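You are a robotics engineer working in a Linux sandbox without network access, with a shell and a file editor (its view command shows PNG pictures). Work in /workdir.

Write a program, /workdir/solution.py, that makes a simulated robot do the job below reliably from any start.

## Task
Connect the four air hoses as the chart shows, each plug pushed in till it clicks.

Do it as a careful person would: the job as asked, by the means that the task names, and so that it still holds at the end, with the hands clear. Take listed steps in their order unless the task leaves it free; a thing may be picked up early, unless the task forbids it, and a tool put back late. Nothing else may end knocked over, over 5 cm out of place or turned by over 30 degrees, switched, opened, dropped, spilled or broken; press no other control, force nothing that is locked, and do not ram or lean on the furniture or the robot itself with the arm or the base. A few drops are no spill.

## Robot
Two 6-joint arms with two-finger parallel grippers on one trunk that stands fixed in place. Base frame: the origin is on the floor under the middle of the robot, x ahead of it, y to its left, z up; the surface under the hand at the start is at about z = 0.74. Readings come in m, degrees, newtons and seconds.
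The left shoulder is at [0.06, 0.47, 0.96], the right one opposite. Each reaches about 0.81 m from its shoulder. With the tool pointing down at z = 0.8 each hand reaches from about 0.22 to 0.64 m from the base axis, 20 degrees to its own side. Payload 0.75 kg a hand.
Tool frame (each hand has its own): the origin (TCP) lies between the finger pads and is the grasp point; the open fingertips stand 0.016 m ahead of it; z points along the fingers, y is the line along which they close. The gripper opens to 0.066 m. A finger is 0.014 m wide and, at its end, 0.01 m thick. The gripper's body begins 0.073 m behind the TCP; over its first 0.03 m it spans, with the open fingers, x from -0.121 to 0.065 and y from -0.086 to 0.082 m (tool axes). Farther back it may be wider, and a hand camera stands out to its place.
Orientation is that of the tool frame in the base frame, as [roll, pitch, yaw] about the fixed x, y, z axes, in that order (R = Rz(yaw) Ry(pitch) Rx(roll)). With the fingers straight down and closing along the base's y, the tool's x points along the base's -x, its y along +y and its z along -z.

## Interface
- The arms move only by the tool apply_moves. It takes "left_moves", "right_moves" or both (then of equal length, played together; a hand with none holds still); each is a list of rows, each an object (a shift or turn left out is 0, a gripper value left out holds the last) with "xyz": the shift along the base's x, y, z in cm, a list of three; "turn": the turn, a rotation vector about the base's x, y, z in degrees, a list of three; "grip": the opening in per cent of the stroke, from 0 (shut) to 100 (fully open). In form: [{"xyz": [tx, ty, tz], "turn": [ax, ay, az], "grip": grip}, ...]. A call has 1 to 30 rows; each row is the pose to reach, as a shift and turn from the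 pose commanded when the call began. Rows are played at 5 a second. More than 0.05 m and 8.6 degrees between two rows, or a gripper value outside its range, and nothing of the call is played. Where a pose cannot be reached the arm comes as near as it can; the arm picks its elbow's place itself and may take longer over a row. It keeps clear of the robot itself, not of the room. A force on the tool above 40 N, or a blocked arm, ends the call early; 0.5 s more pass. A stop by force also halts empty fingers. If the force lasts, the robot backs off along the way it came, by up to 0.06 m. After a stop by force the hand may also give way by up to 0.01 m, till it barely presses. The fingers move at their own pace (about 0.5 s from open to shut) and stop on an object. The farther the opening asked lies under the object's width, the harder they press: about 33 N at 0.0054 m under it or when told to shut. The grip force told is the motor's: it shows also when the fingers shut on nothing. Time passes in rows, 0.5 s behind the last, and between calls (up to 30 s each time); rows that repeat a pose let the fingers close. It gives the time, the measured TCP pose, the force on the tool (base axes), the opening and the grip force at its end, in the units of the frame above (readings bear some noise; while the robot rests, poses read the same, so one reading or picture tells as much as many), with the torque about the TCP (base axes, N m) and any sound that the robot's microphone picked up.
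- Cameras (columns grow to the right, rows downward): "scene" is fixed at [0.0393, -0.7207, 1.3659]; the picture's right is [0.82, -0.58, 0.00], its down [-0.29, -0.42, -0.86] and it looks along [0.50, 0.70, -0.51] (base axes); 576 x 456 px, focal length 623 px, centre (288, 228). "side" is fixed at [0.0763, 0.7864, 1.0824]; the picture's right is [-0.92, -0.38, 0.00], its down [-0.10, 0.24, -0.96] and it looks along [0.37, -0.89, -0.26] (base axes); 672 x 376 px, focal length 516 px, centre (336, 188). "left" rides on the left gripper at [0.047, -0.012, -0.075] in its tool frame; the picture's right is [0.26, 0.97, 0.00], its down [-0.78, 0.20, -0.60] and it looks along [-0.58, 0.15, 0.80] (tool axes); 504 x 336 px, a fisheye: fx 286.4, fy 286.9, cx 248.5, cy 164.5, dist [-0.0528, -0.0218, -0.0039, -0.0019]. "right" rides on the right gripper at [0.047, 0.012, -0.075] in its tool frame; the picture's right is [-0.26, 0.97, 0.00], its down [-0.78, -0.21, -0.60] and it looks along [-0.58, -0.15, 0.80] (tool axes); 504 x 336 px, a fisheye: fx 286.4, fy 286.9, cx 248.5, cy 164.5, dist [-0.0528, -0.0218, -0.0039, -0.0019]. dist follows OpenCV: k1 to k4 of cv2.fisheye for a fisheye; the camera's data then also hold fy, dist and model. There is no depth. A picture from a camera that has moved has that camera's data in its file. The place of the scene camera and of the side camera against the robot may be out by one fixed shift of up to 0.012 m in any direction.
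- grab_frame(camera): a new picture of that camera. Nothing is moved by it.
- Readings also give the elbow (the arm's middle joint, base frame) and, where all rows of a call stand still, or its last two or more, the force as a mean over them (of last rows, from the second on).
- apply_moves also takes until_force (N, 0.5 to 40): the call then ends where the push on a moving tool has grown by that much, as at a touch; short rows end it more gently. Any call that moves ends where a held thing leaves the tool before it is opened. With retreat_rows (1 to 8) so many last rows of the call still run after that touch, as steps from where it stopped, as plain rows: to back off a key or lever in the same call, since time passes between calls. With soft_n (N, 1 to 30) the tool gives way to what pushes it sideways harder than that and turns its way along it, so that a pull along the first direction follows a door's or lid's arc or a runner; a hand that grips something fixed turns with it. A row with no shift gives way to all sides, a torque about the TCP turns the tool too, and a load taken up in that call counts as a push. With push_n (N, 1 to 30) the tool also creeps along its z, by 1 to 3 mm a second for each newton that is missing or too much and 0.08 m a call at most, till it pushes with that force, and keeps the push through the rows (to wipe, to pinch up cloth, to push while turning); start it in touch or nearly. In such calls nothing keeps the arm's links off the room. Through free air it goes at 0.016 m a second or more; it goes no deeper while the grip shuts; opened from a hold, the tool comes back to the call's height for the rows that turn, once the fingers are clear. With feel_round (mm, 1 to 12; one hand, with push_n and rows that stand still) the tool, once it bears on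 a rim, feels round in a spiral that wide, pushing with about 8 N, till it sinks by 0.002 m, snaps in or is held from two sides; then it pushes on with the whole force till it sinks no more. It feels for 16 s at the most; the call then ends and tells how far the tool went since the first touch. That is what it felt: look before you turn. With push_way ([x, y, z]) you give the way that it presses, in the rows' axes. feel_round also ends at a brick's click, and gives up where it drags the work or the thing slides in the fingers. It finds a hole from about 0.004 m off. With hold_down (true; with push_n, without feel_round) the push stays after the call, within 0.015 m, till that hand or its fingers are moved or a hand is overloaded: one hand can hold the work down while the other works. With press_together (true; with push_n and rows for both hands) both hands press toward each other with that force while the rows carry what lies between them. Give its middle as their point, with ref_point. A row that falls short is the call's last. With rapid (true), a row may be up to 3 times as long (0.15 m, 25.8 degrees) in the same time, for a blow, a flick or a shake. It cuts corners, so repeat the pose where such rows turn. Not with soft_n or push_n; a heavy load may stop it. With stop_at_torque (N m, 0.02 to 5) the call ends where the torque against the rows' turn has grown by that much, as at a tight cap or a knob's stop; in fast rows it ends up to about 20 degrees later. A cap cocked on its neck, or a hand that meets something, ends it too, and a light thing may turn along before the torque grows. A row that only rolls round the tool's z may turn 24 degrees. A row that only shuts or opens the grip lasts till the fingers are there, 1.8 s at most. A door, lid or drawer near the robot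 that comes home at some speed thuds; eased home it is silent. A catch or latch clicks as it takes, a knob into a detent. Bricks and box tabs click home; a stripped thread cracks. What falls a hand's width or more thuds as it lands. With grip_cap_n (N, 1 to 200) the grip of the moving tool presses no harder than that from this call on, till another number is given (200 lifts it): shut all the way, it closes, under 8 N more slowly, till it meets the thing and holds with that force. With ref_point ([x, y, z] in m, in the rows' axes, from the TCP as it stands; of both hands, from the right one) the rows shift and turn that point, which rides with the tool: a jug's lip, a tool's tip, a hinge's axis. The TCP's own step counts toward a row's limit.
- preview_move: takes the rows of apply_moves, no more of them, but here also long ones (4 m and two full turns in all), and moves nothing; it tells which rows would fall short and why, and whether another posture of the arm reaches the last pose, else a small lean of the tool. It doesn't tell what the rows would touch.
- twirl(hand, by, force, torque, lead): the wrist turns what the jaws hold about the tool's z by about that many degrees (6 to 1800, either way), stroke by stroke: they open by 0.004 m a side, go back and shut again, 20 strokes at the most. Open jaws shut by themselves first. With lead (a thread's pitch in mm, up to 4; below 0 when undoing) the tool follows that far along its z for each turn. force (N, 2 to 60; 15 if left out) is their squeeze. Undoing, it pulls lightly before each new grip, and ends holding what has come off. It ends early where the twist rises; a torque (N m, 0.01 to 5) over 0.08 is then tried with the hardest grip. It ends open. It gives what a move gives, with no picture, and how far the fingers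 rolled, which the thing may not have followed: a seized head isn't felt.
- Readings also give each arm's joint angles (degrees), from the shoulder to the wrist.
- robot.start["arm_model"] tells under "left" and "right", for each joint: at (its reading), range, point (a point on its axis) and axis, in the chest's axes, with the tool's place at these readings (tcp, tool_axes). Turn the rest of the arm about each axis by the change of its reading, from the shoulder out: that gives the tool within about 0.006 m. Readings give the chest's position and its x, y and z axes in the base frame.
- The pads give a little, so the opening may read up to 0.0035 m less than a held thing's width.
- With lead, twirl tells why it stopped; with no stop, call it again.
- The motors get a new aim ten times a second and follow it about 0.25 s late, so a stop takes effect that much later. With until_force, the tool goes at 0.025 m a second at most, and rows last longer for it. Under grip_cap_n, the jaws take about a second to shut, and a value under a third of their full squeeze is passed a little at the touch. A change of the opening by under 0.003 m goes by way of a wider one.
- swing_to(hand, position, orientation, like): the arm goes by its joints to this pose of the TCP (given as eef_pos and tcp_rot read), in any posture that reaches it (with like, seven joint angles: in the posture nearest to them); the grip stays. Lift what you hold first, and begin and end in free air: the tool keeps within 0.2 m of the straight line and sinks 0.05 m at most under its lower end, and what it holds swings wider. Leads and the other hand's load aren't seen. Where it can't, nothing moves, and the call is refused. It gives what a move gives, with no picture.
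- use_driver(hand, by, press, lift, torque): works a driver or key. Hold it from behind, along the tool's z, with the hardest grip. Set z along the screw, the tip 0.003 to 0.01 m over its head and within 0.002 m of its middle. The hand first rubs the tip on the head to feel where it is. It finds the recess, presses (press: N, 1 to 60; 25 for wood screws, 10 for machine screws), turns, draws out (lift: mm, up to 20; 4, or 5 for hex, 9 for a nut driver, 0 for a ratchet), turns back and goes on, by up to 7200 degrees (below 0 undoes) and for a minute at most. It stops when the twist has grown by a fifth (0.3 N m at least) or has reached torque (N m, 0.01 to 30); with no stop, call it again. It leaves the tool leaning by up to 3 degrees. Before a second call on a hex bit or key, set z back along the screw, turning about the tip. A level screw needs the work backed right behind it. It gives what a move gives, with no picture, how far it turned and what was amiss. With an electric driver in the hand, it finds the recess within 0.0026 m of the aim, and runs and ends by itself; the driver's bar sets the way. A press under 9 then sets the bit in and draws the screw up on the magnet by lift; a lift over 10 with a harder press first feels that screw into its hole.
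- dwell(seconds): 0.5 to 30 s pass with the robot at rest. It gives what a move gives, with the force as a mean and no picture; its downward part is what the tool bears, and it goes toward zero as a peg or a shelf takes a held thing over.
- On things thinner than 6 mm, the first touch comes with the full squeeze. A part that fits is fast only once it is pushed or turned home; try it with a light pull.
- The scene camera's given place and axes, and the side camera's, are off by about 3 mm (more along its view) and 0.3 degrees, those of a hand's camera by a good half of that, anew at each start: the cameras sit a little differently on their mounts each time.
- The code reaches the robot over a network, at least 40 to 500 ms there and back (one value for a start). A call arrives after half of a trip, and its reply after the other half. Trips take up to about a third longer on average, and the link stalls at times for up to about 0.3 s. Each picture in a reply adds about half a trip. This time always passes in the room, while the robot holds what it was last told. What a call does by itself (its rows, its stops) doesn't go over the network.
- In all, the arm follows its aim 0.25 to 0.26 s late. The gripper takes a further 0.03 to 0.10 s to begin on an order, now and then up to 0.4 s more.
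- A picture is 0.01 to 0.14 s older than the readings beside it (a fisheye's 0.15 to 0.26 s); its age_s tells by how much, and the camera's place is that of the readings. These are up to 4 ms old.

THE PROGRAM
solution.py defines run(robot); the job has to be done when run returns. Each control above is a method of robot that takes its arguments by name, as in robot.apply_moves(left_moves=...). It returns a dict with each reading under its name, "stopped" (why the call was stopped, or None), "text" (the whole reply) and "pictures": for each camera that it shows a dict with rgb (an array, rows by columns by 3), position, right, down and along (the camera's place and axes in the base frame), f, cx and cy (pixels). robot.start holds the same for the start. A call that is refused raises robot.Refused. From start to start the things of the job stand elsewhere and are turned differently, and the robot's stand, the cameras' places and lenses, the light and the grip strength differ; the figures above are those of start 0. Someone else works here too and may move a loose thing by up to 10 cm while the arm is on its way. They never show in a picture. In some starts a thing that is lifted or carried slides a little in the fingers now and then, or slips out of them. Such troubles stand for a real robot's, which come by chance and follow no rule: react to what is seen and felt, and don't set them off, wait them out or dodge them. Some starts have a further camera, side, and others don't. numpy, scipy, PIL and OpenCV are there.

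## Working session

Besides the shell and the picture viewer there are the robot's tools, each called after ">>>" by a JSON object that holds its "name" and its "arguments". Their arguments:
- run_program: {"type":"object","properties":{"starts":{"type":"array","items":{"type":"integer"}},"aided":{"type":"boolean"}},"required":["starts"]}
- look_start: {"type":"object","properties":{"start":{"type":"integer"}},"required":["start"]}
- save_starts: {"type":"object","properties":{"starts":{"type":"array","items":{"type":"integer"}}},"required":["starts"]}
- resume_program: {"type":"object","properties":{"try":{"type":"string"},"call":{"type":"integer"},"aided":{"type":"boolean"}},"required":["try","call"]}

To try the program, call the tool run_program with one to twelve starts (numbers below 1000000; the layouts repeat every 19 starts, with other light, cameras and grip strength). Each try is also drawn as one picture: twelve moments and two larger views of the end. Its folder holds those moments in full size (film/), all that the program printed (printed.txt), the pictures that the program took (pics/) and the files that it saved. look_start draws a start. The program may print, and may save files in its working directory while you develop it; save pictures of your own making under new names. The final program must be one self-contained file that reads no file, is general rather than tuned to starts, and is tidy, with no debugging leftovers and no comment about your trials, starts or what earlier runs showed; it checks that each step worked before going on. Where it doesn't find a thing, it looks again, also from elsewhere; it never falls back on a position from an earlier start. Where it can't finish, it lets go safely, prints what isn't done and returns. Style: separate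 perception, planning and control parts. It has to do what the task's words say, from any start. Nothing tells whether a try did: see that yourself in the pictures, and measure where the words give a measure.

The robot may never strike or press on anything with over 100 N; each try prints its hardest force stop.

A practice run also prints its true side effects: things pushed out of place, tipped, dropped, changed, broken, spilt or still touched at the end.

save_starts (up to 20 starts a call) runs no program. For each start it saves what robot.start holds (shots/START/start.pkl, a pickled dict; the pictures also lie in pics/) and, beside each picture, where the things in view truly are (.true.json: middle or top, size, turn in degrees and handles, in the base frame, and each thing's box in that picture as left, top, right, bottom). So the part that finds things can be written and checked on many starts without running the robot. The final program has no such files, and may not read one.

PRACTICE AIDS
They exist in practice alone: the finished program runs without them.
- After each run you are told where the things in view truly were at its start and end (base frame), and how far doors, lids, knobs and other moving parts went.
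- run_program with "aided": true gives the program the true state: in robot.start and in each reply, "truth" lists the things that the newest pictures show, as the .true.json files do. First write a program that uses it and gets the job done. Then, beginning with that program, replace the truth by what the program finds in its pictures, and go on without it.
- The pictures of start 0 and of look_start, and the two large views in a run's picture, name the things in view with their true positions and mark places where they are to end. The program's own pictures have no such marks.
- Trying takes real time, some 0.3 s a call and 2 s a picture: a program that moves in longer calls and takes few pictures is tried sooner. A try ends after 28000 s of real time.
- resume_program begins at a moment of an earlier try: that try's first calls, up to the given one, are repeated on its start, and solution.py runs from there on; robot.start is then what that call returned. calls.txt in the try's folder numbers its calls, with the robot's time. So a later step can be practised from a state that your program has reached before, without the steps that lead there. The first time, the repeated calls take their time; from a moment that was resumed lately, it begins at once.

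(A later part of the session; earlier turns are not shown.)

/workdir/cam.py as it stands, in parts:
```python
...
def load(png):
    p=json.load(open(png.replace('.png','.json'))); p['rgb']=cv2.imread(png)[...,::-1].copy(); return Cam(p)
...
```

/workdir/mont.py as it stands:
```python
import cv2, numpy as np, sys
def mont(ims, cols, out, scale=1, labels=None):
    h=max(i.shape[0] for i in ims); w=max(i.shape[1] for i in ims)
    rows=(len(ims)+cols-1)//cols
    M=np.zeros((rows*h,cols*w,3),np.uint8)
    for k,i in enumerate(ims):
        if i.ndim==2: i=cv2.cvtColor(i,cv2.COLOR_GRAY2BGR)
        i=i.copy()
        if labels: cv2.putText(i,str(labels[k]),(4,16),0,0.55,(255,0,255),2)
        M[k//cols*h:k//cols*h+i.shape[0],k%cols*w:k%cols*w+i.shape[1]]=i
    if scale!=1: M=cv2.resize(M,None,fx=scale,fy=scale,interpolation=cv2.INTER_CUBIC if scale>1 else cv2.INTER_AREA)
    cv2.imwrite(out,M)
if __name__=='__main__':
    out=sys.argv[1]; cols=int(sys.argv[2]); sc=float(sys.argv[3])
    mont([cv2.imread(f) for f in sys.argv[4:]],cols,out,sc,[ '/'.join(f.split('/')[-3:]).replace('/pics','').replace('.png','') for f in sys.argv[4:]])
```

View /workdir/v/a.png

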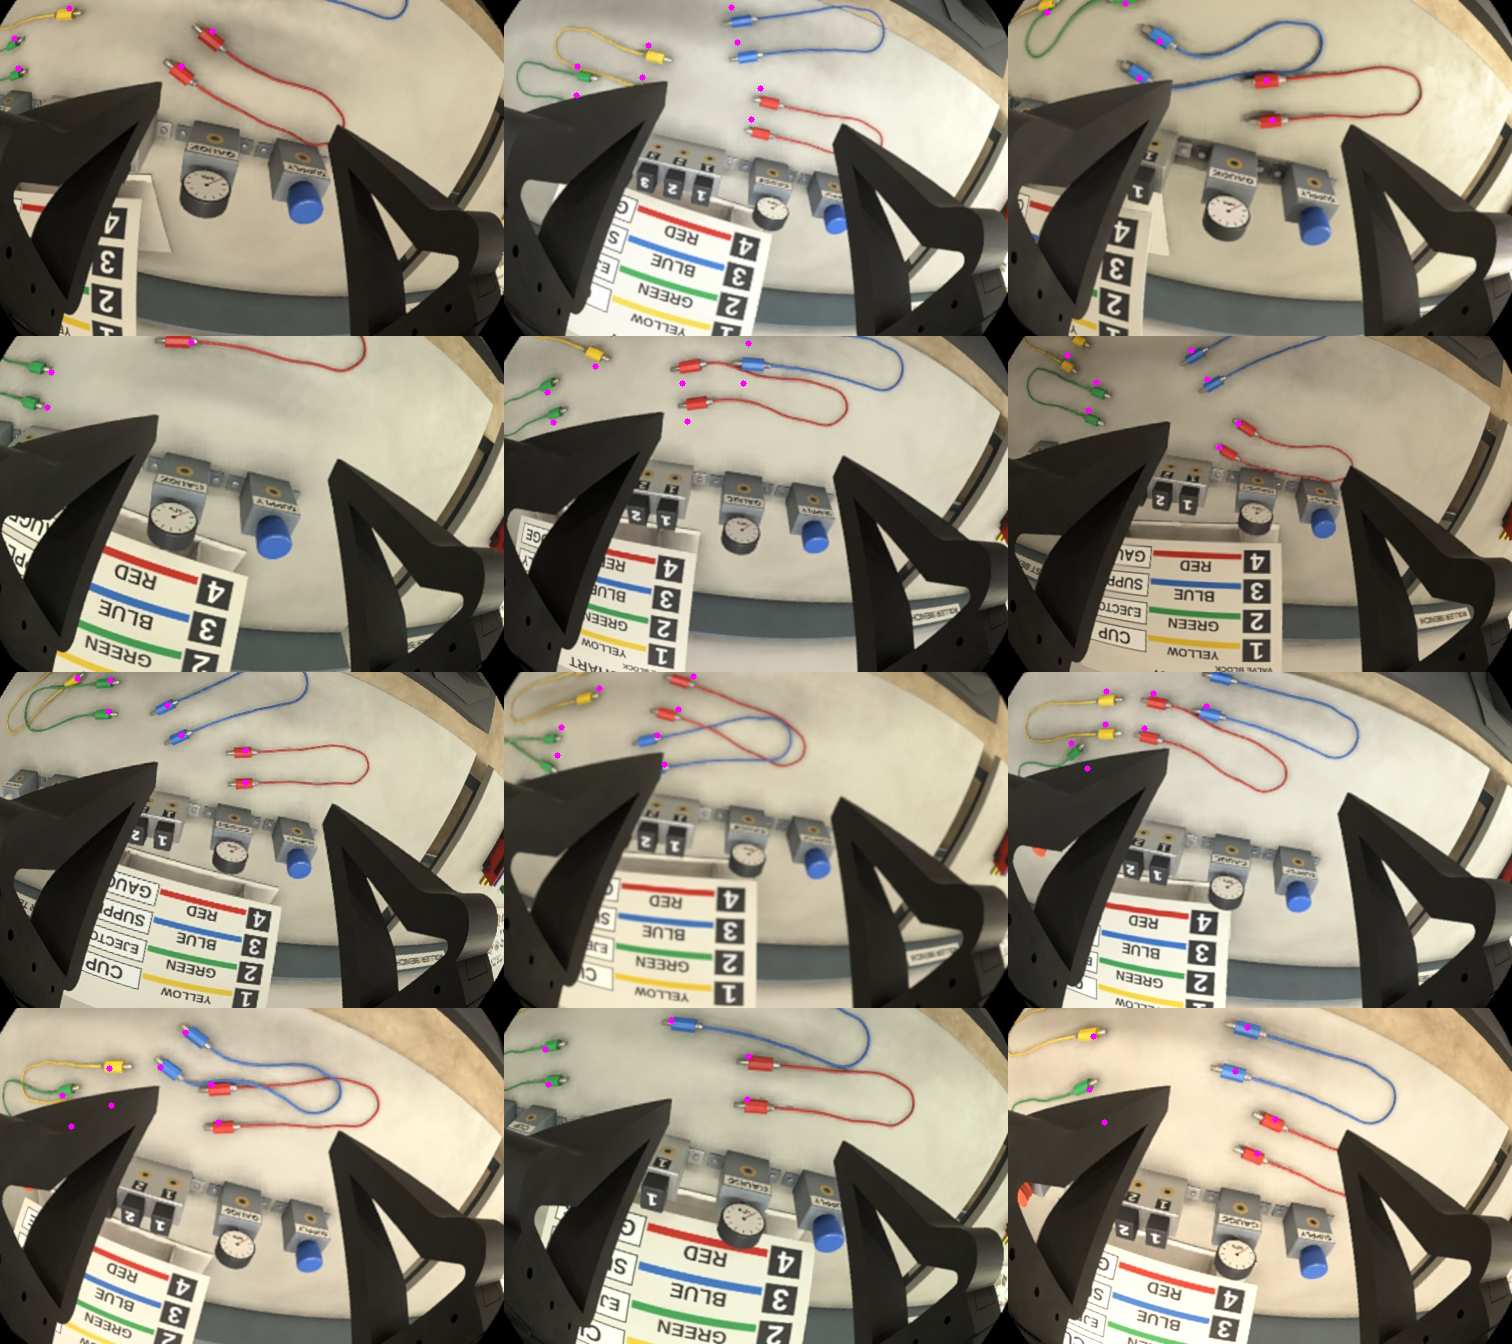

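```bash
cd /workdir; cat > base_exp.py <<'E'
import numpy as np, pickle, cv2
from scipy.spatial.transform import Rotation as Rot
np.set_printoptions(precision=4,suppress=True,linewidth=160)
def toolR(yaw,lean,roll=0):
    R0=np.diag([-1.,1,-1])
    return (Rot.from_euler('z',yaw,degrees=True)*Rot.from_euler('x',roll,degrees=True)*Rot.from_euler('y',-lean,degrees=True)).as_matrix()@R0
class Ex:
    def __init__(s,robot):
        s.r=robot; s.last=robot.start; s.log=[('start',robot.start)]
        s.cmd={h:s.pose(h) for h in ('left','right')}
    def pose(s,h): return np.array(s.last[h+'_eef_pos']),Rot.from_euler('xyz',s.last[h+'_tcp_rot'],degrees=True).as_matrix()
    def rec(s,tag,r):
        s.log.append((tag,r))
        if 'left_eef_pos' in r: s.last=r
        return r
    def go(s,h,p,R,grip=None,step=0.03,hold=1,tag='go',**kw):
        p0,R0=s.cmd[h]; dp=np.array(p)-p0; rv=Rot.from_matrix(R@R0.T).as_rotvec(degrees=True)
        n=int(max(1,np.ceil(np.linalg.norm(dp)/step),np.ceil(np.linalg.norm(rv)/7)))
        rows=[{'xyz':(dp*100*min(i,n)/n).tolist(),'turn':(rv*min(i,n)/n).tolist()} for i in range(1,n+1+hold)]
        if grip is not None:
            for r in rows: r['grip']=grip
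        r=s.rec(tag,s.r.apply_moves(**{h+'_moves':rows},**kw)); s.cmd[h]=(np.array(p,float),R)
        pm,Rm=s.pose(h)
        print(tag,h,'t',r['time_s'],'err',(pm-p)*1000,Rot.from_matrix(Rm@R.T).as_rotvec(degrees=True),'F',r[h+'_wrist_force'],'w',r[h+'_width'],r['stopped'],list(r['pictures']))
        return r
    def grab(s,c,tag='grab'): return s.rec(tag,s.r.grab_frame(camera=c))
    def save(s): pickle.dump(s.log,open('log.pkl','wb'))
E
cat base_exp.py > solution.py; cat >> solution.py <<'E'
def run(robot):
    e=Ex(robot)
    try:
        r=e.go('left',[0.33,0.15,0.93],toolR(0,20)); print(r['text']); print(r.keys())
        r=e.grab('left'); print(r['text']); print(r.keys())
        e.go('right',[0.3,-0.3,1.0],toolR(0,20))
        for y in (0.22,0.1,0.0):
            e.go('left',[0.42,y,0.86],toolR(0,30)); e.grab('left')
        e.go('left',[0.45,0.0,0.82],toolR(0,30),grip=26); e.grab('left')
        e.go('left',[0.46,0.0,0.80],toolR(0,30),grip=26); e.grab('left')
        e.go('left',[0.46,0.0,0.785],toolR(0,30),grip=26); e.grab('left')
        e.go('left',[0.42,0.1,0.86],toolR(0,30),grip=100)
        P=np.array([0.414,0.113,0.748]);R=toolR(-78,30)
        e.go('left',P+[0,0,0.1],R); e.grab('left')
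        e.go('left',P+[0,0,0.05],R,grip=60); e.grab('left')
        e.go('left',P+[0,0,0.025],R,grip=60); e.grab('left')
        e.go('left',P+[0,0,0.012],R,grip=60); e.grab('left')
        e.go('left',P+[0,0,0.012],R,grip=0,hold=3); e.grab('left')
        e.go('left',P+[0,0,0.08],R); e.grab('left')
        e.go('left',[0.42,0.1,0.83],toolR(0,30)); e.grab('left')
        r=e.go('left',[0.455,0.107,0.79],toolR(0,30)); e.grab('left'); print(r['text'])
        e.grab('scene'); e.grab('side')
    finally: e.save()
E
```

```text
(no output)
```

>>> {"name": "run_program", "arguments": {"starts": [13], "aided": true}}

```text
start 13: the program ran to its end; ended at 33 s after 34 calls; force stops 0; side effects: ah red hose a is still touched; picture: runs/002_start13/film.png
truly, at the start (base frame, m): blue air hose middle [0.356, 0.138, 0.743]; blue hose plug middle [0.298, 0.03, 0.748], turned -30.0 degrees; blue hose plug middle [0.346, 0.001, 0.748], turned -29.0 degrees; yellow air hose middle [0.35, -0.199, 0.743]; yellow hose plug middle [0.367, -0.067, 0.748], turned -17.0 degrees; yellow hose plug middle [0.42, -0.085, 0.748], turned -17.0 degrees; red air hose middle [0.42, 0.246, 0.743]; red hose plug middle [0.414, 0.113, 0.748], turned 12.0 degrees; red hose plug middle [0.469, 0.122, 0.748], turned 13.0 degrees; green air hose middle [0.407, -0.371, 0.743]; green hose plug middle [0.395, -0.238, 0.748], turned -4.0 degrees; green hose plug middle [0.451, -0.245, 0.748], turned -4.0 degrees; hose chart middle [0.754, -0.167, 0.898], turned -100.0 degrees
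truly, at the end (base frame, m): blue air hose middle [0.356, 0.138, 0.743]; blue hose plug middle [0.298, 0.03, 0.748], turned -30.0 degrees; blue hose plug middle [0.346, 0.001, 0.748], turned -28.0 degrees; yellow air hose middle [0.35, -0.199, 0.743]; yellow hose plug middle [0.367, -0.067, 0.748], turned -17.0 degrees; yellow hose plug middle [0.42, -0.085, 0.748], turned -17.0 degrees; red air hose middle [0.363, 0.19, 0.75]; red hose plug middle [0.457, 0.12, 0.773], turned -43.0 degrees; red hose plug middle [0.473, 0.121, 0.748], turned 43.0 degrees; green air hose middle [0.407, -0.371, 0.743]; green hose plug middle [0.395, -0.238, 0.748], turned -4.0 degrees; green hose plug middle [0.451, -0.245, 0.748], turned -4.0 degrees; hose chart middle [0.754, -0.167, 0.898], turned -100.0 degrees
ght_elbow', "left joints allow a turn about the tool's z of", 'chest position', 'chest axes', 'truth', 'pictures'])
taken
dict_keys(['stopped', 'text', 'taken', 'truth', 'pictures'])
go right t 3.6 err [ 2.  -0.1  1.5] [-0.0002  0.2     0.1   ] F [5.6, 5.4, 2.0] w 0.066 None []
go left t 5.5 err [-2.3  0.5  7.3] [-0.5194 -0.0995 -0.4005] F [0.1, -1.6, 4.9] w 0.0658 None []
go left t 7.4 err [-2.5  3.   1. ] [-0.0004 -0.1    -0.5   ] F [-5.5, 8.5, 0.9] w 0.0658 None []
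go left t 9.3 err [-3.   4.1  0. ] [ 0.0861 -0.1004 -0.4499] F [-6.7, 12.3, 1.9] w 0.0658 None []
go left t 10.9 err [-3.9  5.8  0.8] [ 0.3469  0.0988 -0.2003] F [-6.6, 9.1, 2.4] w 0.0169 None []
go left t 12.2 err [-4.7  4.  -1.5] [ 0.1736  0.0995 -0.2002] F [-7.0, 13.7, 3.7] w 0.0169 None []
go left t 13.5 err [-4.   3.1  0.5] [ 0.0866 -0.0003 -0.35  ] F [-4.0, 5.5, 4.4] w 0.0169 None []
go left t 15.7 err [-4.   3.1 -9.6] [ 0.8733  0.5931 -0.4045] F [6.4, -11.4, -3.3] w 0.0658 None []
go left t 18.9 err [-4.6  3.2  1. ] [-0.1952  1.3762 -0.3988] F [-7.2, 4.6, 2.2] w 0.0658 None []
go left t 20.5 err [-2.5  1.6  5.2] [-0.51    0.9522 -0.5027] F [1.5, -0.1, 4.2] w 0.0397 None []
go left t 21.8 err [-2.8  1.9  4.2] [-0.4295  1.0585 -0.652 ] F [0.4, 0.9, 4.5] w 0.0397 None []
go left t 23.1 err [-3.4  2.5  3.9] [-0.3508  1.1642 -0.6011] F [-1.7, 1.5, 4.9] w 0.0397 None []
go left t 25.1 err [-3.4  2.7  3.5] [-0.2531  1.1857 -0.6   ] F [-5.0, 4.8, 4.9] w 0.0157 None []
go left t 26.8 err [ -6.8   4.2 -12. ] [ 0.6875  2.4694 -0.5765] F [1.7, -1.1, -7.3] w 0.0157 None []
go left t 30.3 err [-2.1  3.8  1.3] [-0.  -0.  -0.6] F [-5.3, 8.2, 1.4] w 0.0157 None []
go left t 31.9 err [-3.5  6.1  2.3] [ 0.0867  0.0999 -0.0501] F [-5.5, 6.2, 4.2] w 0.0157 None []
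time_s: 31.9
left_eef_pos: [0.4515, 0.1131, 0.7923]
left_tcp_rot: [179.9, 29.9, 179.9]
left_wrist_force: [-5.5, 6.2, 4.2]
left_torque: [0.15, 0.17, 0.21]
left_width: 0.0157
left_grasp_force: 32.9
left_joint angles: [50.7, 38.1, 0.0, 92.1, -40.1, 36.8, 80.5]
left_elbow: [0.2082, 0.2901, 1.1587]
right_eef_pos: [0.3008, -0.3007, 1.0011]
right_tcp_rot: [-180.0, 19.9, -179.8]
right_wrist_force: [2.5, 1.9, 0.0]
right_torque: [-0.02, 0.05, -0.02]
right_width: 0.066
right_grasp_force: 0.1
right_joint angles: [44.4, -20.5, 0.0, 124.6, -15.6, 62.3, 49.8]
right_elbow: [0.0236, -0.5024, 1.2596]
left joints allow a turn about the tool's z of: [250.0, -90.0]
chest position: [0.0, -0.0001, 0.9599]
chest axes: [[1.0, 0.0, 0.0], [0.0, 1.0, 0.0], [0.0, 0.0, 1.0]]
```

```bash
cd /workdir; ls runs/002_start13 runs/002_start13/pics runs/002_start13/film; head -40 runs/002_start13/printed.txt; head runs/002_start13/calls.txt; python3 mont.py v/a.png 4 1 runs/002_start13/pics/*left.png
```

```text
runs/002_start13:
calls.txt
film
film.png
log.pkl
pics
printed.txt
solution.py

runs/002_start13/film:
00_0s.png
01_6s.png
02_6s.png
03_11s.png
04_19s.png
05_19s.png
06_25s.png
07_25s.png
08_30s.png
09_32s.png
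10_32s.png
11_33s.png

runs/002_start13/pics:
000_left.json
000_left.png
000_right.json
000_right.png
000_scene.json
000_scene.png
000_side.json
000_side.png
002_left.json
002_left.png
006_left.json
006_left.png
008_left.json
008_left.png
010_left.json
010_left.png
013_left.json
013_left.png
015_left.json
015_left.png
017_left.json
017_left.png
021_left.json
021_left.png
023_left.json
023_left.png
025_left.json
025_left.png
027_left.json
027_left.png
030_left.json
030_left.png
032_left.json
032_left.png
035_left.json
035_left.png
037_left.json
037_left.png
038_scene.json
038_scene.png
039_side.json
039_side.png
go left t 1.9 err [-1.2  1.7 -4.2] [ 0.5665  0.5985 -0.0977] F [5.7, -9.3, -2.1] w 0.0658 None []
time_s: 1.9
left_eef_pos: [0.3288, 0.1517, 0.9258]
left_tcp_rot: [179.4, 19.4, 179.7]
left_wrist_force: [5.7, -9.3, -2.1]
left_torque: [0.19, 0.19, 0.11]
left_width: 0.0658
left_grasp_force: 0.0
left_joint angles: [57.7, 9.7, 0.0, 106.3, -20.2, 55.6, 67.6]
left_elbow: [0.119, 0.3778, 1.2463]
right_eef_pos: [0.373, -0.2607, 1.0227]
right_tcp_rot: [-179.5, -0.7, -179.8]
right_wrist_force: [0.5, 0.8, 0.4]
right_torque: [0.06, 0.07, 0.01]
right_width: 0.066
right_grasp_force: 0.0
right_joint angles: [33.8, 4.2, 0.0, 92.0, -0.1, 84.7, 33.6]
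right_elbow: [0.1274, -0.4257, 1.257]
left joints allow a turn about the tool's z of: [240.0, -100.0]
chest position: [0.0, -0.0001, 0.9599]
chest axes: [[1.0, 0.0, 0.0], [0.0, 1.0, 0.0], [0.0, 0.0, 1.0]]
dict_keys(['stopped', 'text', 'time_s', 'left_eef_pos', 'left_tcp_rot', 'left_wrist_force', 'left_torque', 'left_width', 'left_grasp_force', 'left_joint angles', 'left_elbow', 'right_eef_pos', 'right_tcp_rot', 'right_wrist_force', 'right_torque', 'right_width', 'right_grasp_force', 'right_joint angles', 'right_elbow', "left joints allow a turn about the tool's z of", 'chest position', 'chest axes', 'truth', 'pictures'])
taken
dict_keys(['stopped', 'text', 'taken', 'truth', 'pictures'])
go right t 3.6 err [ 2.  -0.1  1.5] [-0.0002  0.2     0.1   ] F [5.6, 5.4, 2.0] w 0.066 None []
go left t 5.5 err [-2.3  0.5  7.3] [-0.5194 -0.0995 -0.4005] F [0.1, -1.6, 4.9] w 0.0658 None []
go left t 7.4 err [-2.5  3.   1. ] [-0.0004 -0.1    -0.5   ] F [-5.5, 8.5, 0.9] w 0.0658 None []
go left t 9.3 err [-3.   4.1  0. ] [ 0.0861 -0.1004 -0.4499] F [-6.7, 12.3, 1.9] w 0.0658 None []
go left t 10.9 err [-3.9  5.8  0.8] [ 0.3469  0.0988 -0.2003] F [-6.6, 9.1, 2.4] w 0.0169 None []
go left t 12.2 err [-4.7  4.  -1.5] [ 0.1736  0.0995 -0.2002] F [-7.0, 13.7, 3.7] w 0.0169 None []
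go left t 13.5 err [-4.   3.1  0.5] [ 0.0866 -0.0003 -0.35  ] F [-4.0, 5.5, 4.4] w 0.0169 None []
go left t 15.7 err [-4.   3.1 -9.6] [ 0.8733  0.5931 -0.4045] F [6.4, -11.4, -3.3] w 0.0658 None []
go left t 18.9 err [-4.6  3.2  1. ] [-0.1952  1.3762 -0.3988] F [-7.2, 4.6, 2.2] w 0.0658 None []
go left t 20.5 err [-2.5  1.6  5.2] [-0.51    0.9522 -0.5027] F [1.5, -0.1, 4.2] w 0.0397 None []
go left t 21.8 err [-2.8  1.9  4.2] [-0.4295  1.0585 -0.652 ] F [0.4, 0.9, 4.5] w 0.0397 None []
go left t 23.1 err [-3.4  2.5  3.9] [-0.3508  1.1642 -0.6011] F [-1.7, 1.5, 4.9] w 0.0397 None []
go left t 25.1 err [-3.4  2.7  3.5] [-0.2531  1.1857 -0.6   ] F [-5.0, 4.8, 4.9] w 0.0157 None []
go left t 26.8 err [ -6.8   4.2 -12. ] [ 0.6875  2.4694 -0.5765] F [1.7, -1.1, -7.3] w 0.0157 None []
go left t 30.3 err [-2.1  3.8  1.3] [-0.  -0.  -0.6] F [-5.3, 8.2, 1.4] w 0.0157 None []
go left t 31.9 err [-3.5  6.1  2.3] [ 0.0867  0.0999 -0.0501] F [-5.5, 6.2, 4.2] w 0.0157 None []
1 1.9 s apply_moves
2 2.0 s grab_frame
3 3.6 s apply_moves
4 5.5 s apply_moves
5 5.6 s grab_frame
6 7.4 s apply_moves
7 7.6 s grab_frame
8 9.3 s apply_moves
9 9.5 s grab_frame
10 10.9 s apply_moves
```

View /workdir/runs/002_start13/film.png

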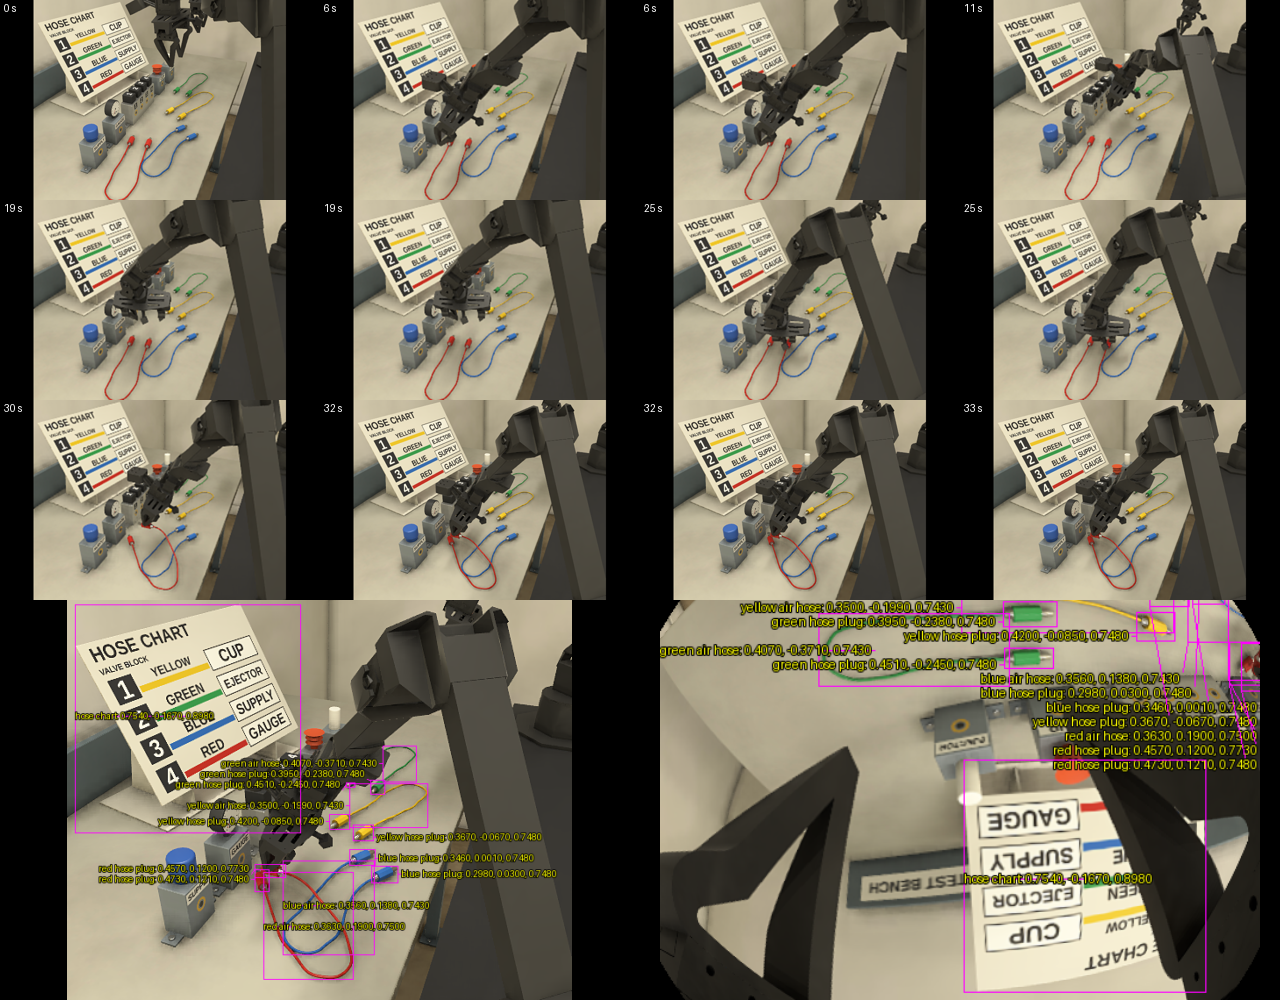

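View /workdir/v/a.png

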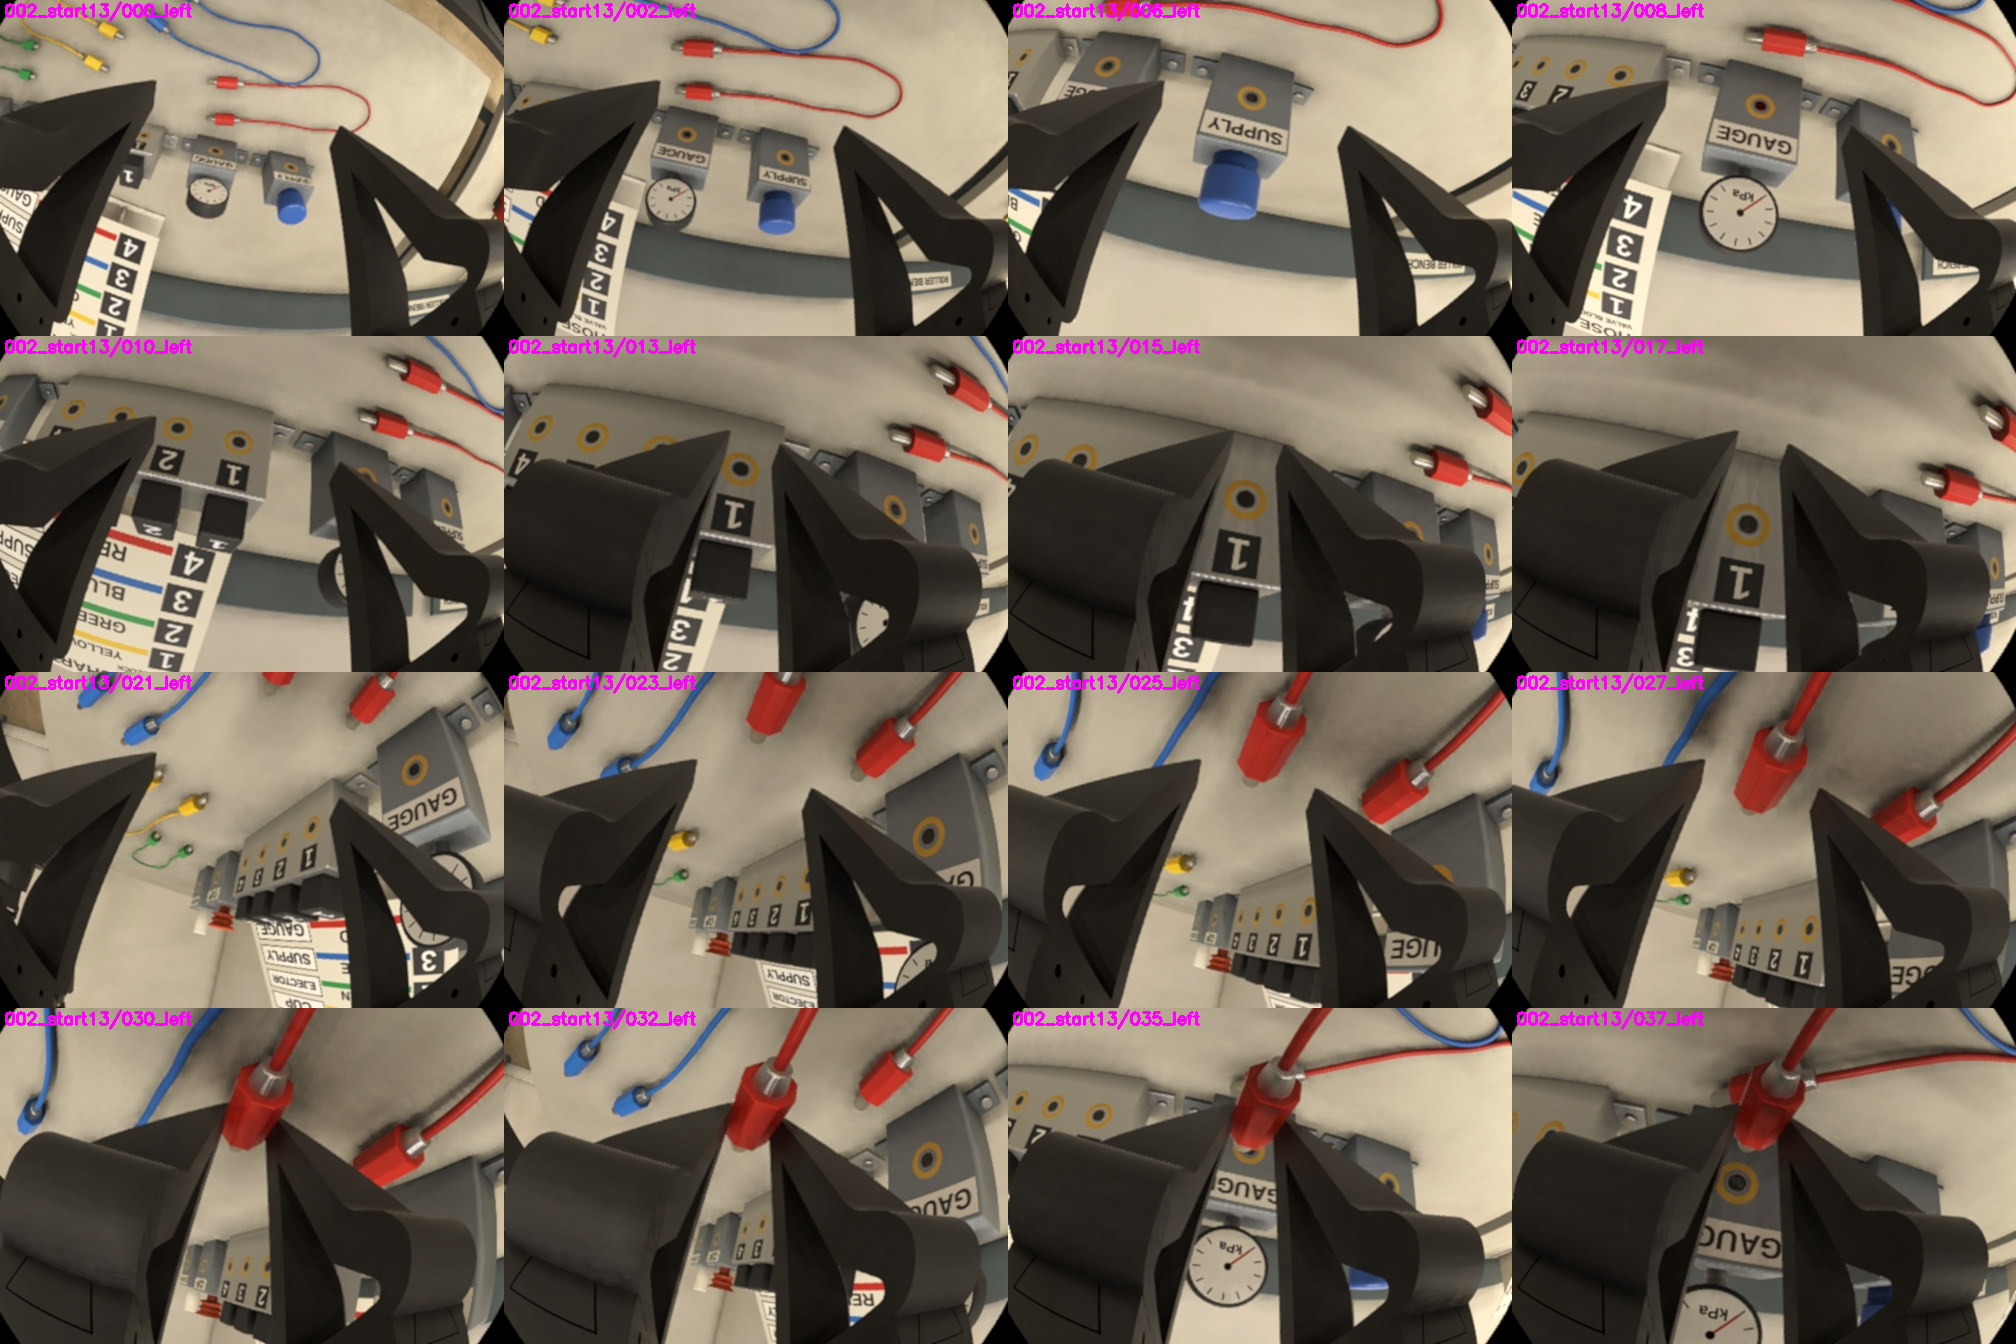

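```bash
cd /workdir; python3 - <<'E'
import cv2
from mont import mont
d='runs/002_start13/pics/'
ims=[cv2.imread(d+'037_left.png')[20:220,160:340],cv2.imread(d+'017_left.png')[110:310,150:330],cv2.imread(d+'027_left.png')[10:210,170:350],cv2.imread(d+'013_left.png')[0:200,324:504],cv2.imread(d+'008_left.png')[0:200,160:340],cv2.imread(d+'010_left.png')[0:200,130:310]]
mont([cv2.resize(i,None,fx=3.5,fy=3.5,interpolation=cv2.INTER_CUBIC) for i in ims],3,'v/a.png')
import pickle
L=pickle.load(open('runs/002_start13/log.pkl','rb'))
for tag,r in L[-9:]:
    print(tag,r.get('left_eef_pos'),[t for t in r['truth'] if t['name']=='red hose plug'])
print(L[-1][1]['truth'])
E
```

```text
grab None [{'name': 'red hose plug', 'centre': [0.413, 0.113, 0.748], 'size': [0.017, 0.017, 0.05], 'yaw': 6.0, 'tilt': 90, 'foot_top_z': [0.74, 0.757]}, {'name': 'red hose plug', 'centre': [0.469, 0.122, 0.748], 'size': [0.017, 0.017, 0.05], 'yaw': 13.0, 'tilt': 90, 'foot_top_z': [0.74, 0.757]}]
go [0.4072, 0.1172, 0.816] [{'name': 'red hose plug', 'centre': [0.409, 0.115, 0.801], 'size': [0.017, 0.017, 0.05], 'yaw': -20.0, 'tilt': 89, 'foot_top_z': [0.792, 0.81]}, {'name': 'red hose plug', 'centre': [0.469, 0.122, 0.748], 'size': [0.017, 0.017, 0.05], 'yaw': 11.0, 'tilt': 90, 'foot_top_z': [0.74, 0.757]}]
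grab None [{'name': 'red hose plug', 'centre': [0.409, 0.115, 0.801], 'size': [0.017, 0.017, 0.05], 'yaw': -20.0, 'tilt': 89, 'foot_top_z': [0.792, 0.81]}, {'name': 'red hose plug', 'centre': [0.469, 0.122, 0.748], 'size': [0.017, 0.017, 0.05], 'yaw': 11.0, 'tilt': 90, 'foot_top_z': [0.74, 0.757]}]
go [0.4179, 0.1038, 0.8313] [{'name': 'red hose plug', 'centre': [0.423, 0.111, 0.813], 'size': [0.017, 0.017, 0.05], 'yaw': -42.0, 'tilt': 88, 'foot_top_z': [0.803, 0.822]}, {'name': 'red hose plug', 'centre': [0.473, 0.121, 0.748], 'size': [0.017, 0.017, 0.05], 'yaw': 43.0, 'tilt': 90, 'foot_top_z': [0.74, 0.757]}]
grab None [{'name': 'red hose plug', 'centre': [0.423, 0.111, 0.813], 'size': [0.017, 0.017, 0.05], 'yaw': -42.0, 'tilt': 88, 'foot_top_z': [0.803, 0.822]}, {'name': 'red hose plug', 'centre': [0.473, 0.121, 0.748], 'size': [0.017, 0.017, 0.05], 'yaw': 43.0, 'tilt': 90, 'foot_top_z': [0.74, 0.757]}]
go [0.4515, 0.1131, 0.7923] [{'name': 'red hose plug', 'centre': [0.457, 0.12, 0.773], 'size': [0.017, 0.017, 0.05], 'yaw': -43.0, 'tilt': 88, 'foot_top_z': [0.764, 0.783]}, {'name': 'red hose plug', 'centre': [0.473, 0.121, 0.748], 'size': [0.017, 0.017, 0.05], 'yaw': 43.0, 'tilt': 90, 'foot_top_z': [0.74, 0.757]}]
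grab None [{'name': 'red hose plug', 'centre': [0.457, 0.12, 0.773], 'size': [0.017, 0.017, 0.05], 'yaw': -43.0, 'tilt': 88, 'foot_top_z': [0.764, 0.783]}, {'name': 'red hose plug', 'centre': [0.473, 0.121, 0.748], 'size': [0.017, 0.017, 0.05], 'yaw': 43.0, 'tilt': 90, 'foot_top_z': [0.74, 0.757]}]
grab None [{'name': 'red hose plug', 'centre': [0.457, 0.12, 0.773], 'size': [0.017, 0.017, 0.05], 'yaw': -43.0, 'tilt': 88, 'foot_top_z': [0.764, 0.783]}, {'name': 'red hose plug', 'centre': [0.473, 0.121, 0.748], 'size': [0.017, 0.017, 0.05], 'yaw': 43.0, 'tilt': 90, 'foot_top_z': [0.74, 0.757]}]
grab None [{'name': 'red hose plug', 'centre': [0.457, 0.12, 0.773], 'size': [0.017, 0.017, 0.05], 'yaw': -43.0, 'tilt': 88, 'foot_top_z': [0.764, 0.783]}, {'name': 'red hose plug', 'centre': [0.473, 0.121, 0.748], 'size': [0.017, 0.017, 0.05], 'yaw': 43.0, 'tilt': 90, 'foot_top_z': [0.74, 0.757]}]
[{'name': 'blue air hose', 'centre': [0.356, 0.138, 0.743], 'corners': [[0.31, 0.05, 0.748], [0.358, 0.02, 0.748], [0.386, 0.216, 0.742], [0.34, 0.226, 0.742]], 'top_z': 0.748}, {'name': 'blue hose plug', 'centre': [0.298, 0.03, 0.748], 'size': [0.017, 0.017, 0.05], 'yaw': -30.0, 'tilt': 90, 'foot_top_z': [0.74, 0.757]}, {'name': 'blue hose plug', 'centre': [0.346, 0.001, 0.748], 'size': [0.017, 0.017, 0.05], 'yaw': -28.0, 'tilt': 90, 'foot_top_z': [0.74, 0.757]}, {'name': 'yellow air hose', 'centre': [0.35, -0.199, 0.743], 'corners': [[0.3, -0.271, 0.742], [0.343, -0.286, 0.742], [0.412, -0.107, 0.748], [0.359, -0.088, 0.748]], 'top_z': 0.748}, {'name': 'yellow hose plug', 'centre': [0.367, -0.067, 0.748], 'size': [0.017, 0.017, 0.05], 'yaw': -17.0, 'tilt': 90, 'foot_top_z': [0.74, 0.757]}, {'name': 'yellow hose plug', 'centre': [0.42, -0.085, 0.748], 'size': [0.017, 0.017, 0.05], 'yaw':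 -17.0, 'tilt': 90, 'foot_top_z': [0.74, 0.757]}, {'name': 'red air hose', 'centre': [0.363, 0.19, 0.75], 'corners': [[0.285, 0.224, 0.742], [0.434, 0.121, 0.774], [0.458, 0.138, 0.748], [0.317, 0.26, 0.742]], 'top_z': 0.775}, {'name': 'red hose plug', 'centre': [0.457, 0.12, 0.773], 'size': [0.017, 0.017, 0.05], 'yaw': -43.0, 'tilt': 88, 'foot_top_z': [0.764, 0.783]}, {'name': 'red hose plug', 'centre': [0.473, 0.121, 0.748], 'size': [0.017, 0.017, 0.05], 'yaw': 43.0, 'tilt': 90, 'foot_top_z': [0.74, 0.757]}, {'name': 'green air hose', 'centre': [0.407, -0.371, 0.743], 'corners': [[0.368, -0.44, 0.742], [0.417, -0.456, 0.742], [0.448, -0.268, 0.748], [0.392, -0.261, 0.748]], 'top_z': 0.748}, {'name': 'green hose plug', 'centre': [0.395, -0.238, 0.748], 'size': [0.017, 0.017, 0.05], 'yaw': -4.0, 'tilt': 90, 'foot_top_z': [0.74, 0.757]}, {'name': 'green hose plug', 'centre': [0.451, -0.245, 0.748], 'size': [0.017, 0.017, 0.05], 'yaw': -4.0, 'tilt': 90, 'foot_top_z': [0.74, 0.757]}, {'name': 'hose chart', 'centre': [0.754, -0.167, 0.898], 'size': [0.42, 0.19, 0.315], 'yaw': -100.0, 'tilt': 0, 'foot_top_z': [0.74, 1.055]}]
```

View /workdir/v/a.png

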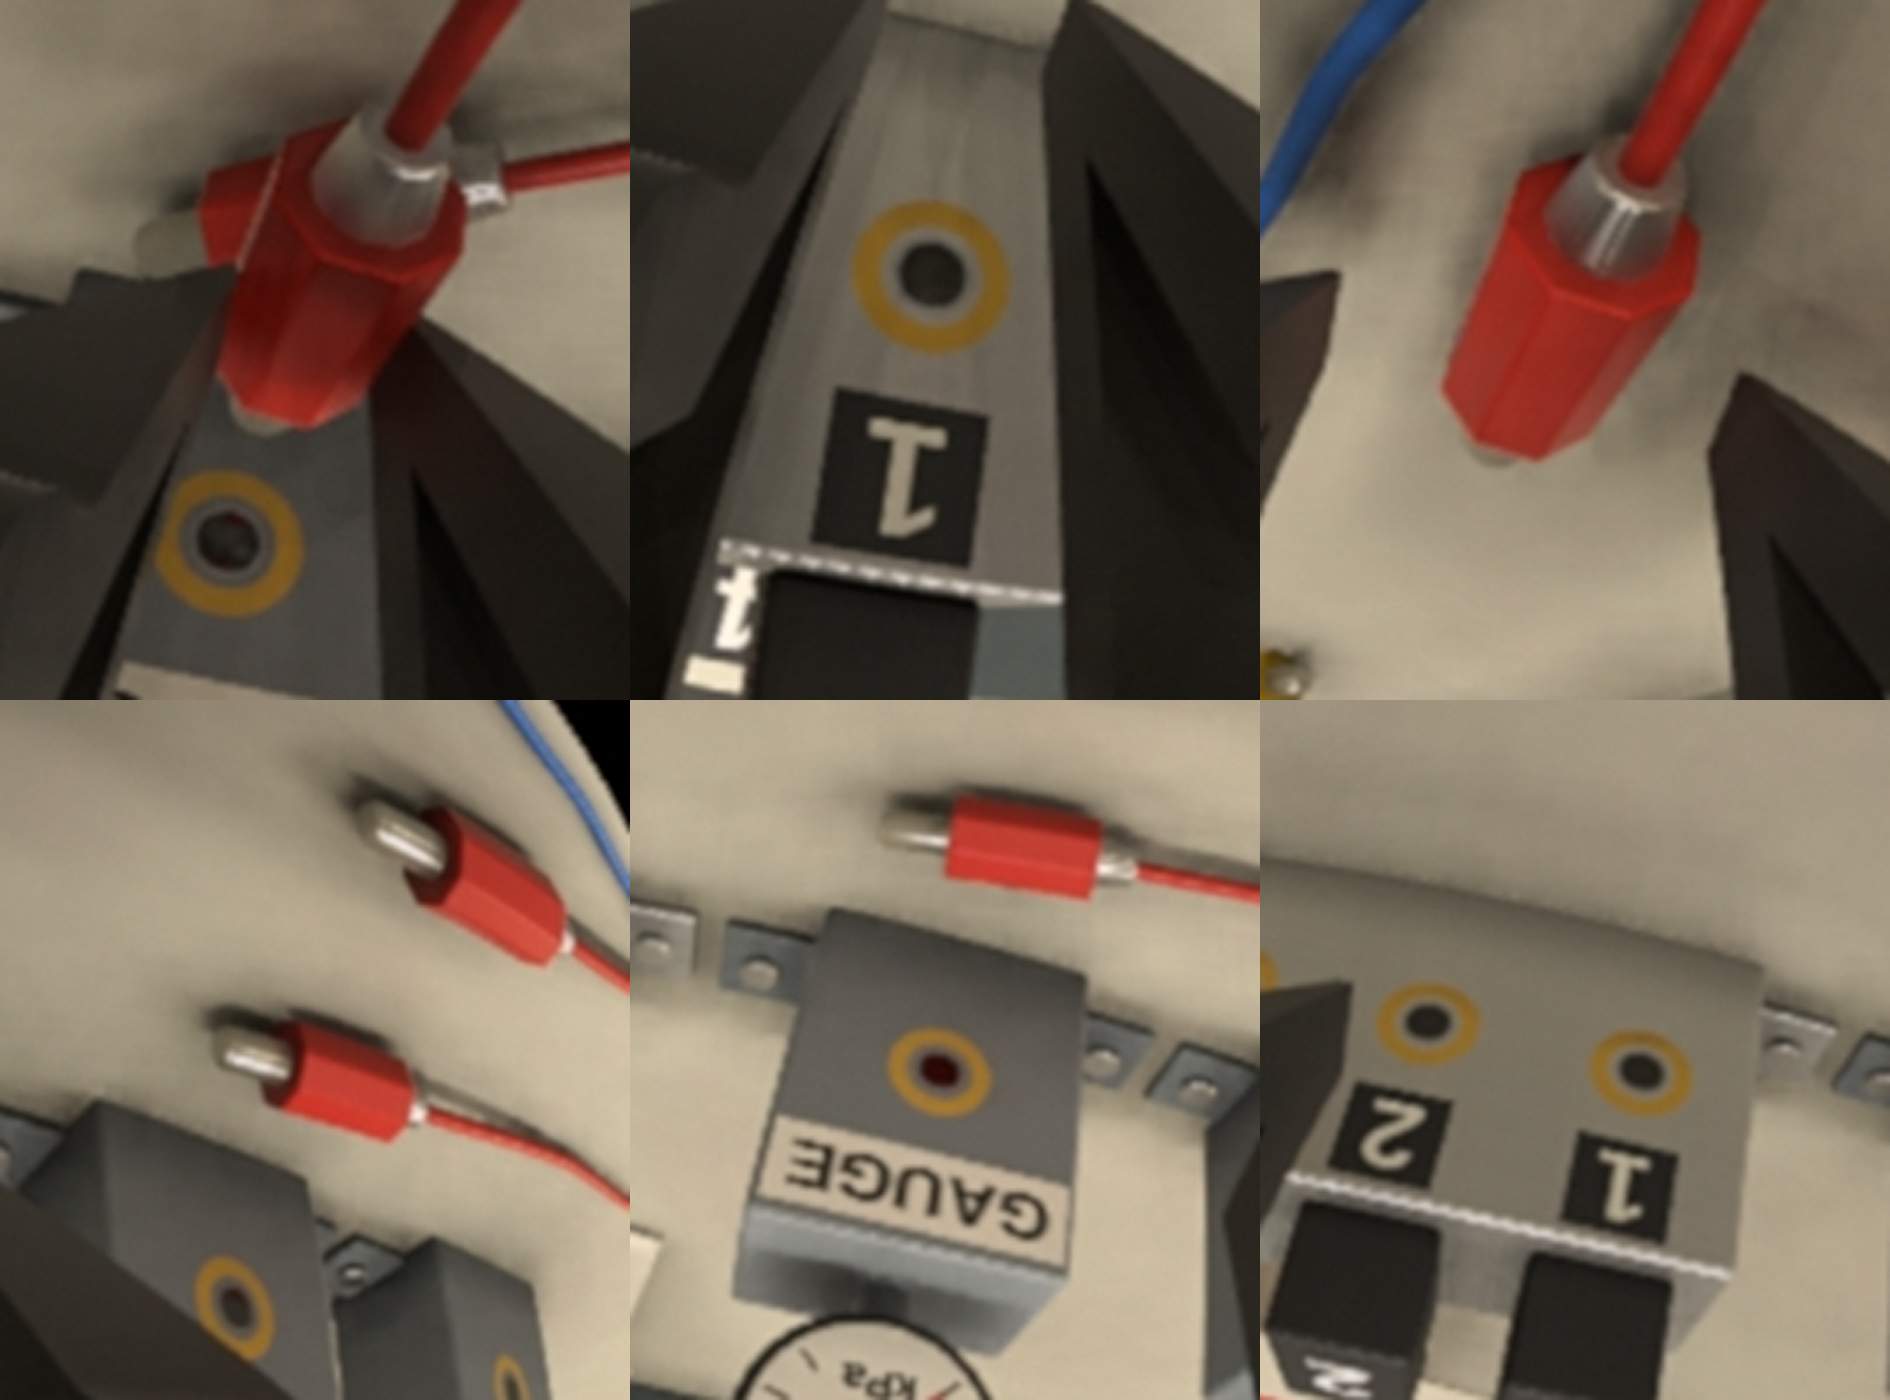

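```bash
cd /workdir; cat base_exp.py > solution.py; cat >> solution.py <<'E'
def run(robot):
    e=Ex(robot)
    try:
        e.go('right',[0.28,-0.33,1.0],toolR(0,10))
        for h,s in (('left',1),('right',-1)):
            for p,o in [((0.30,0.15,1.0),(0,5,0)),((0.30,0.05,0.92),(0,20,0)),((0.33,0.25,0.90),(0,25,0)),((0.38,0.25,0.86),(-15,20,0)),((0.40,0.15,0.86),(0,20,0)),((0.40,0.05,0.86),(0,20,0)),
                        ((0.40,0.0,0.86),(0,20,-20)),((0.42,0.03,0.83),(0,30,0)),((0.38,0.05,0.80),(0,30,0)),((0.36,0.12,0.82),(-35,25,0)),((0.36,0.15,0.82),(-65,25,0)),((0.30,0.15,0.82),(-50,30,0)),((0.30,0.05,0.85),(30,20,0)),((0.38,0.1,0.84),(30,20,0)),((0.42,0.2,0.83),(0,30,0)),((0.42,0.28,0.83),(0,30,0)),((0.33,0.2,0.95),(0,0,0))]:
                e.go(h,[p[0],s*p[1],p[2]],toolR(s*o[0],o[1],s*o[2]),hold=2); e.grab(h)
            e.go(h,[0.28,s*0.33,1.0],toolR(0,10))
        e.grab('scene'); e.grab('side')
    finally: e.save()
E
```

```text
(no output)
```

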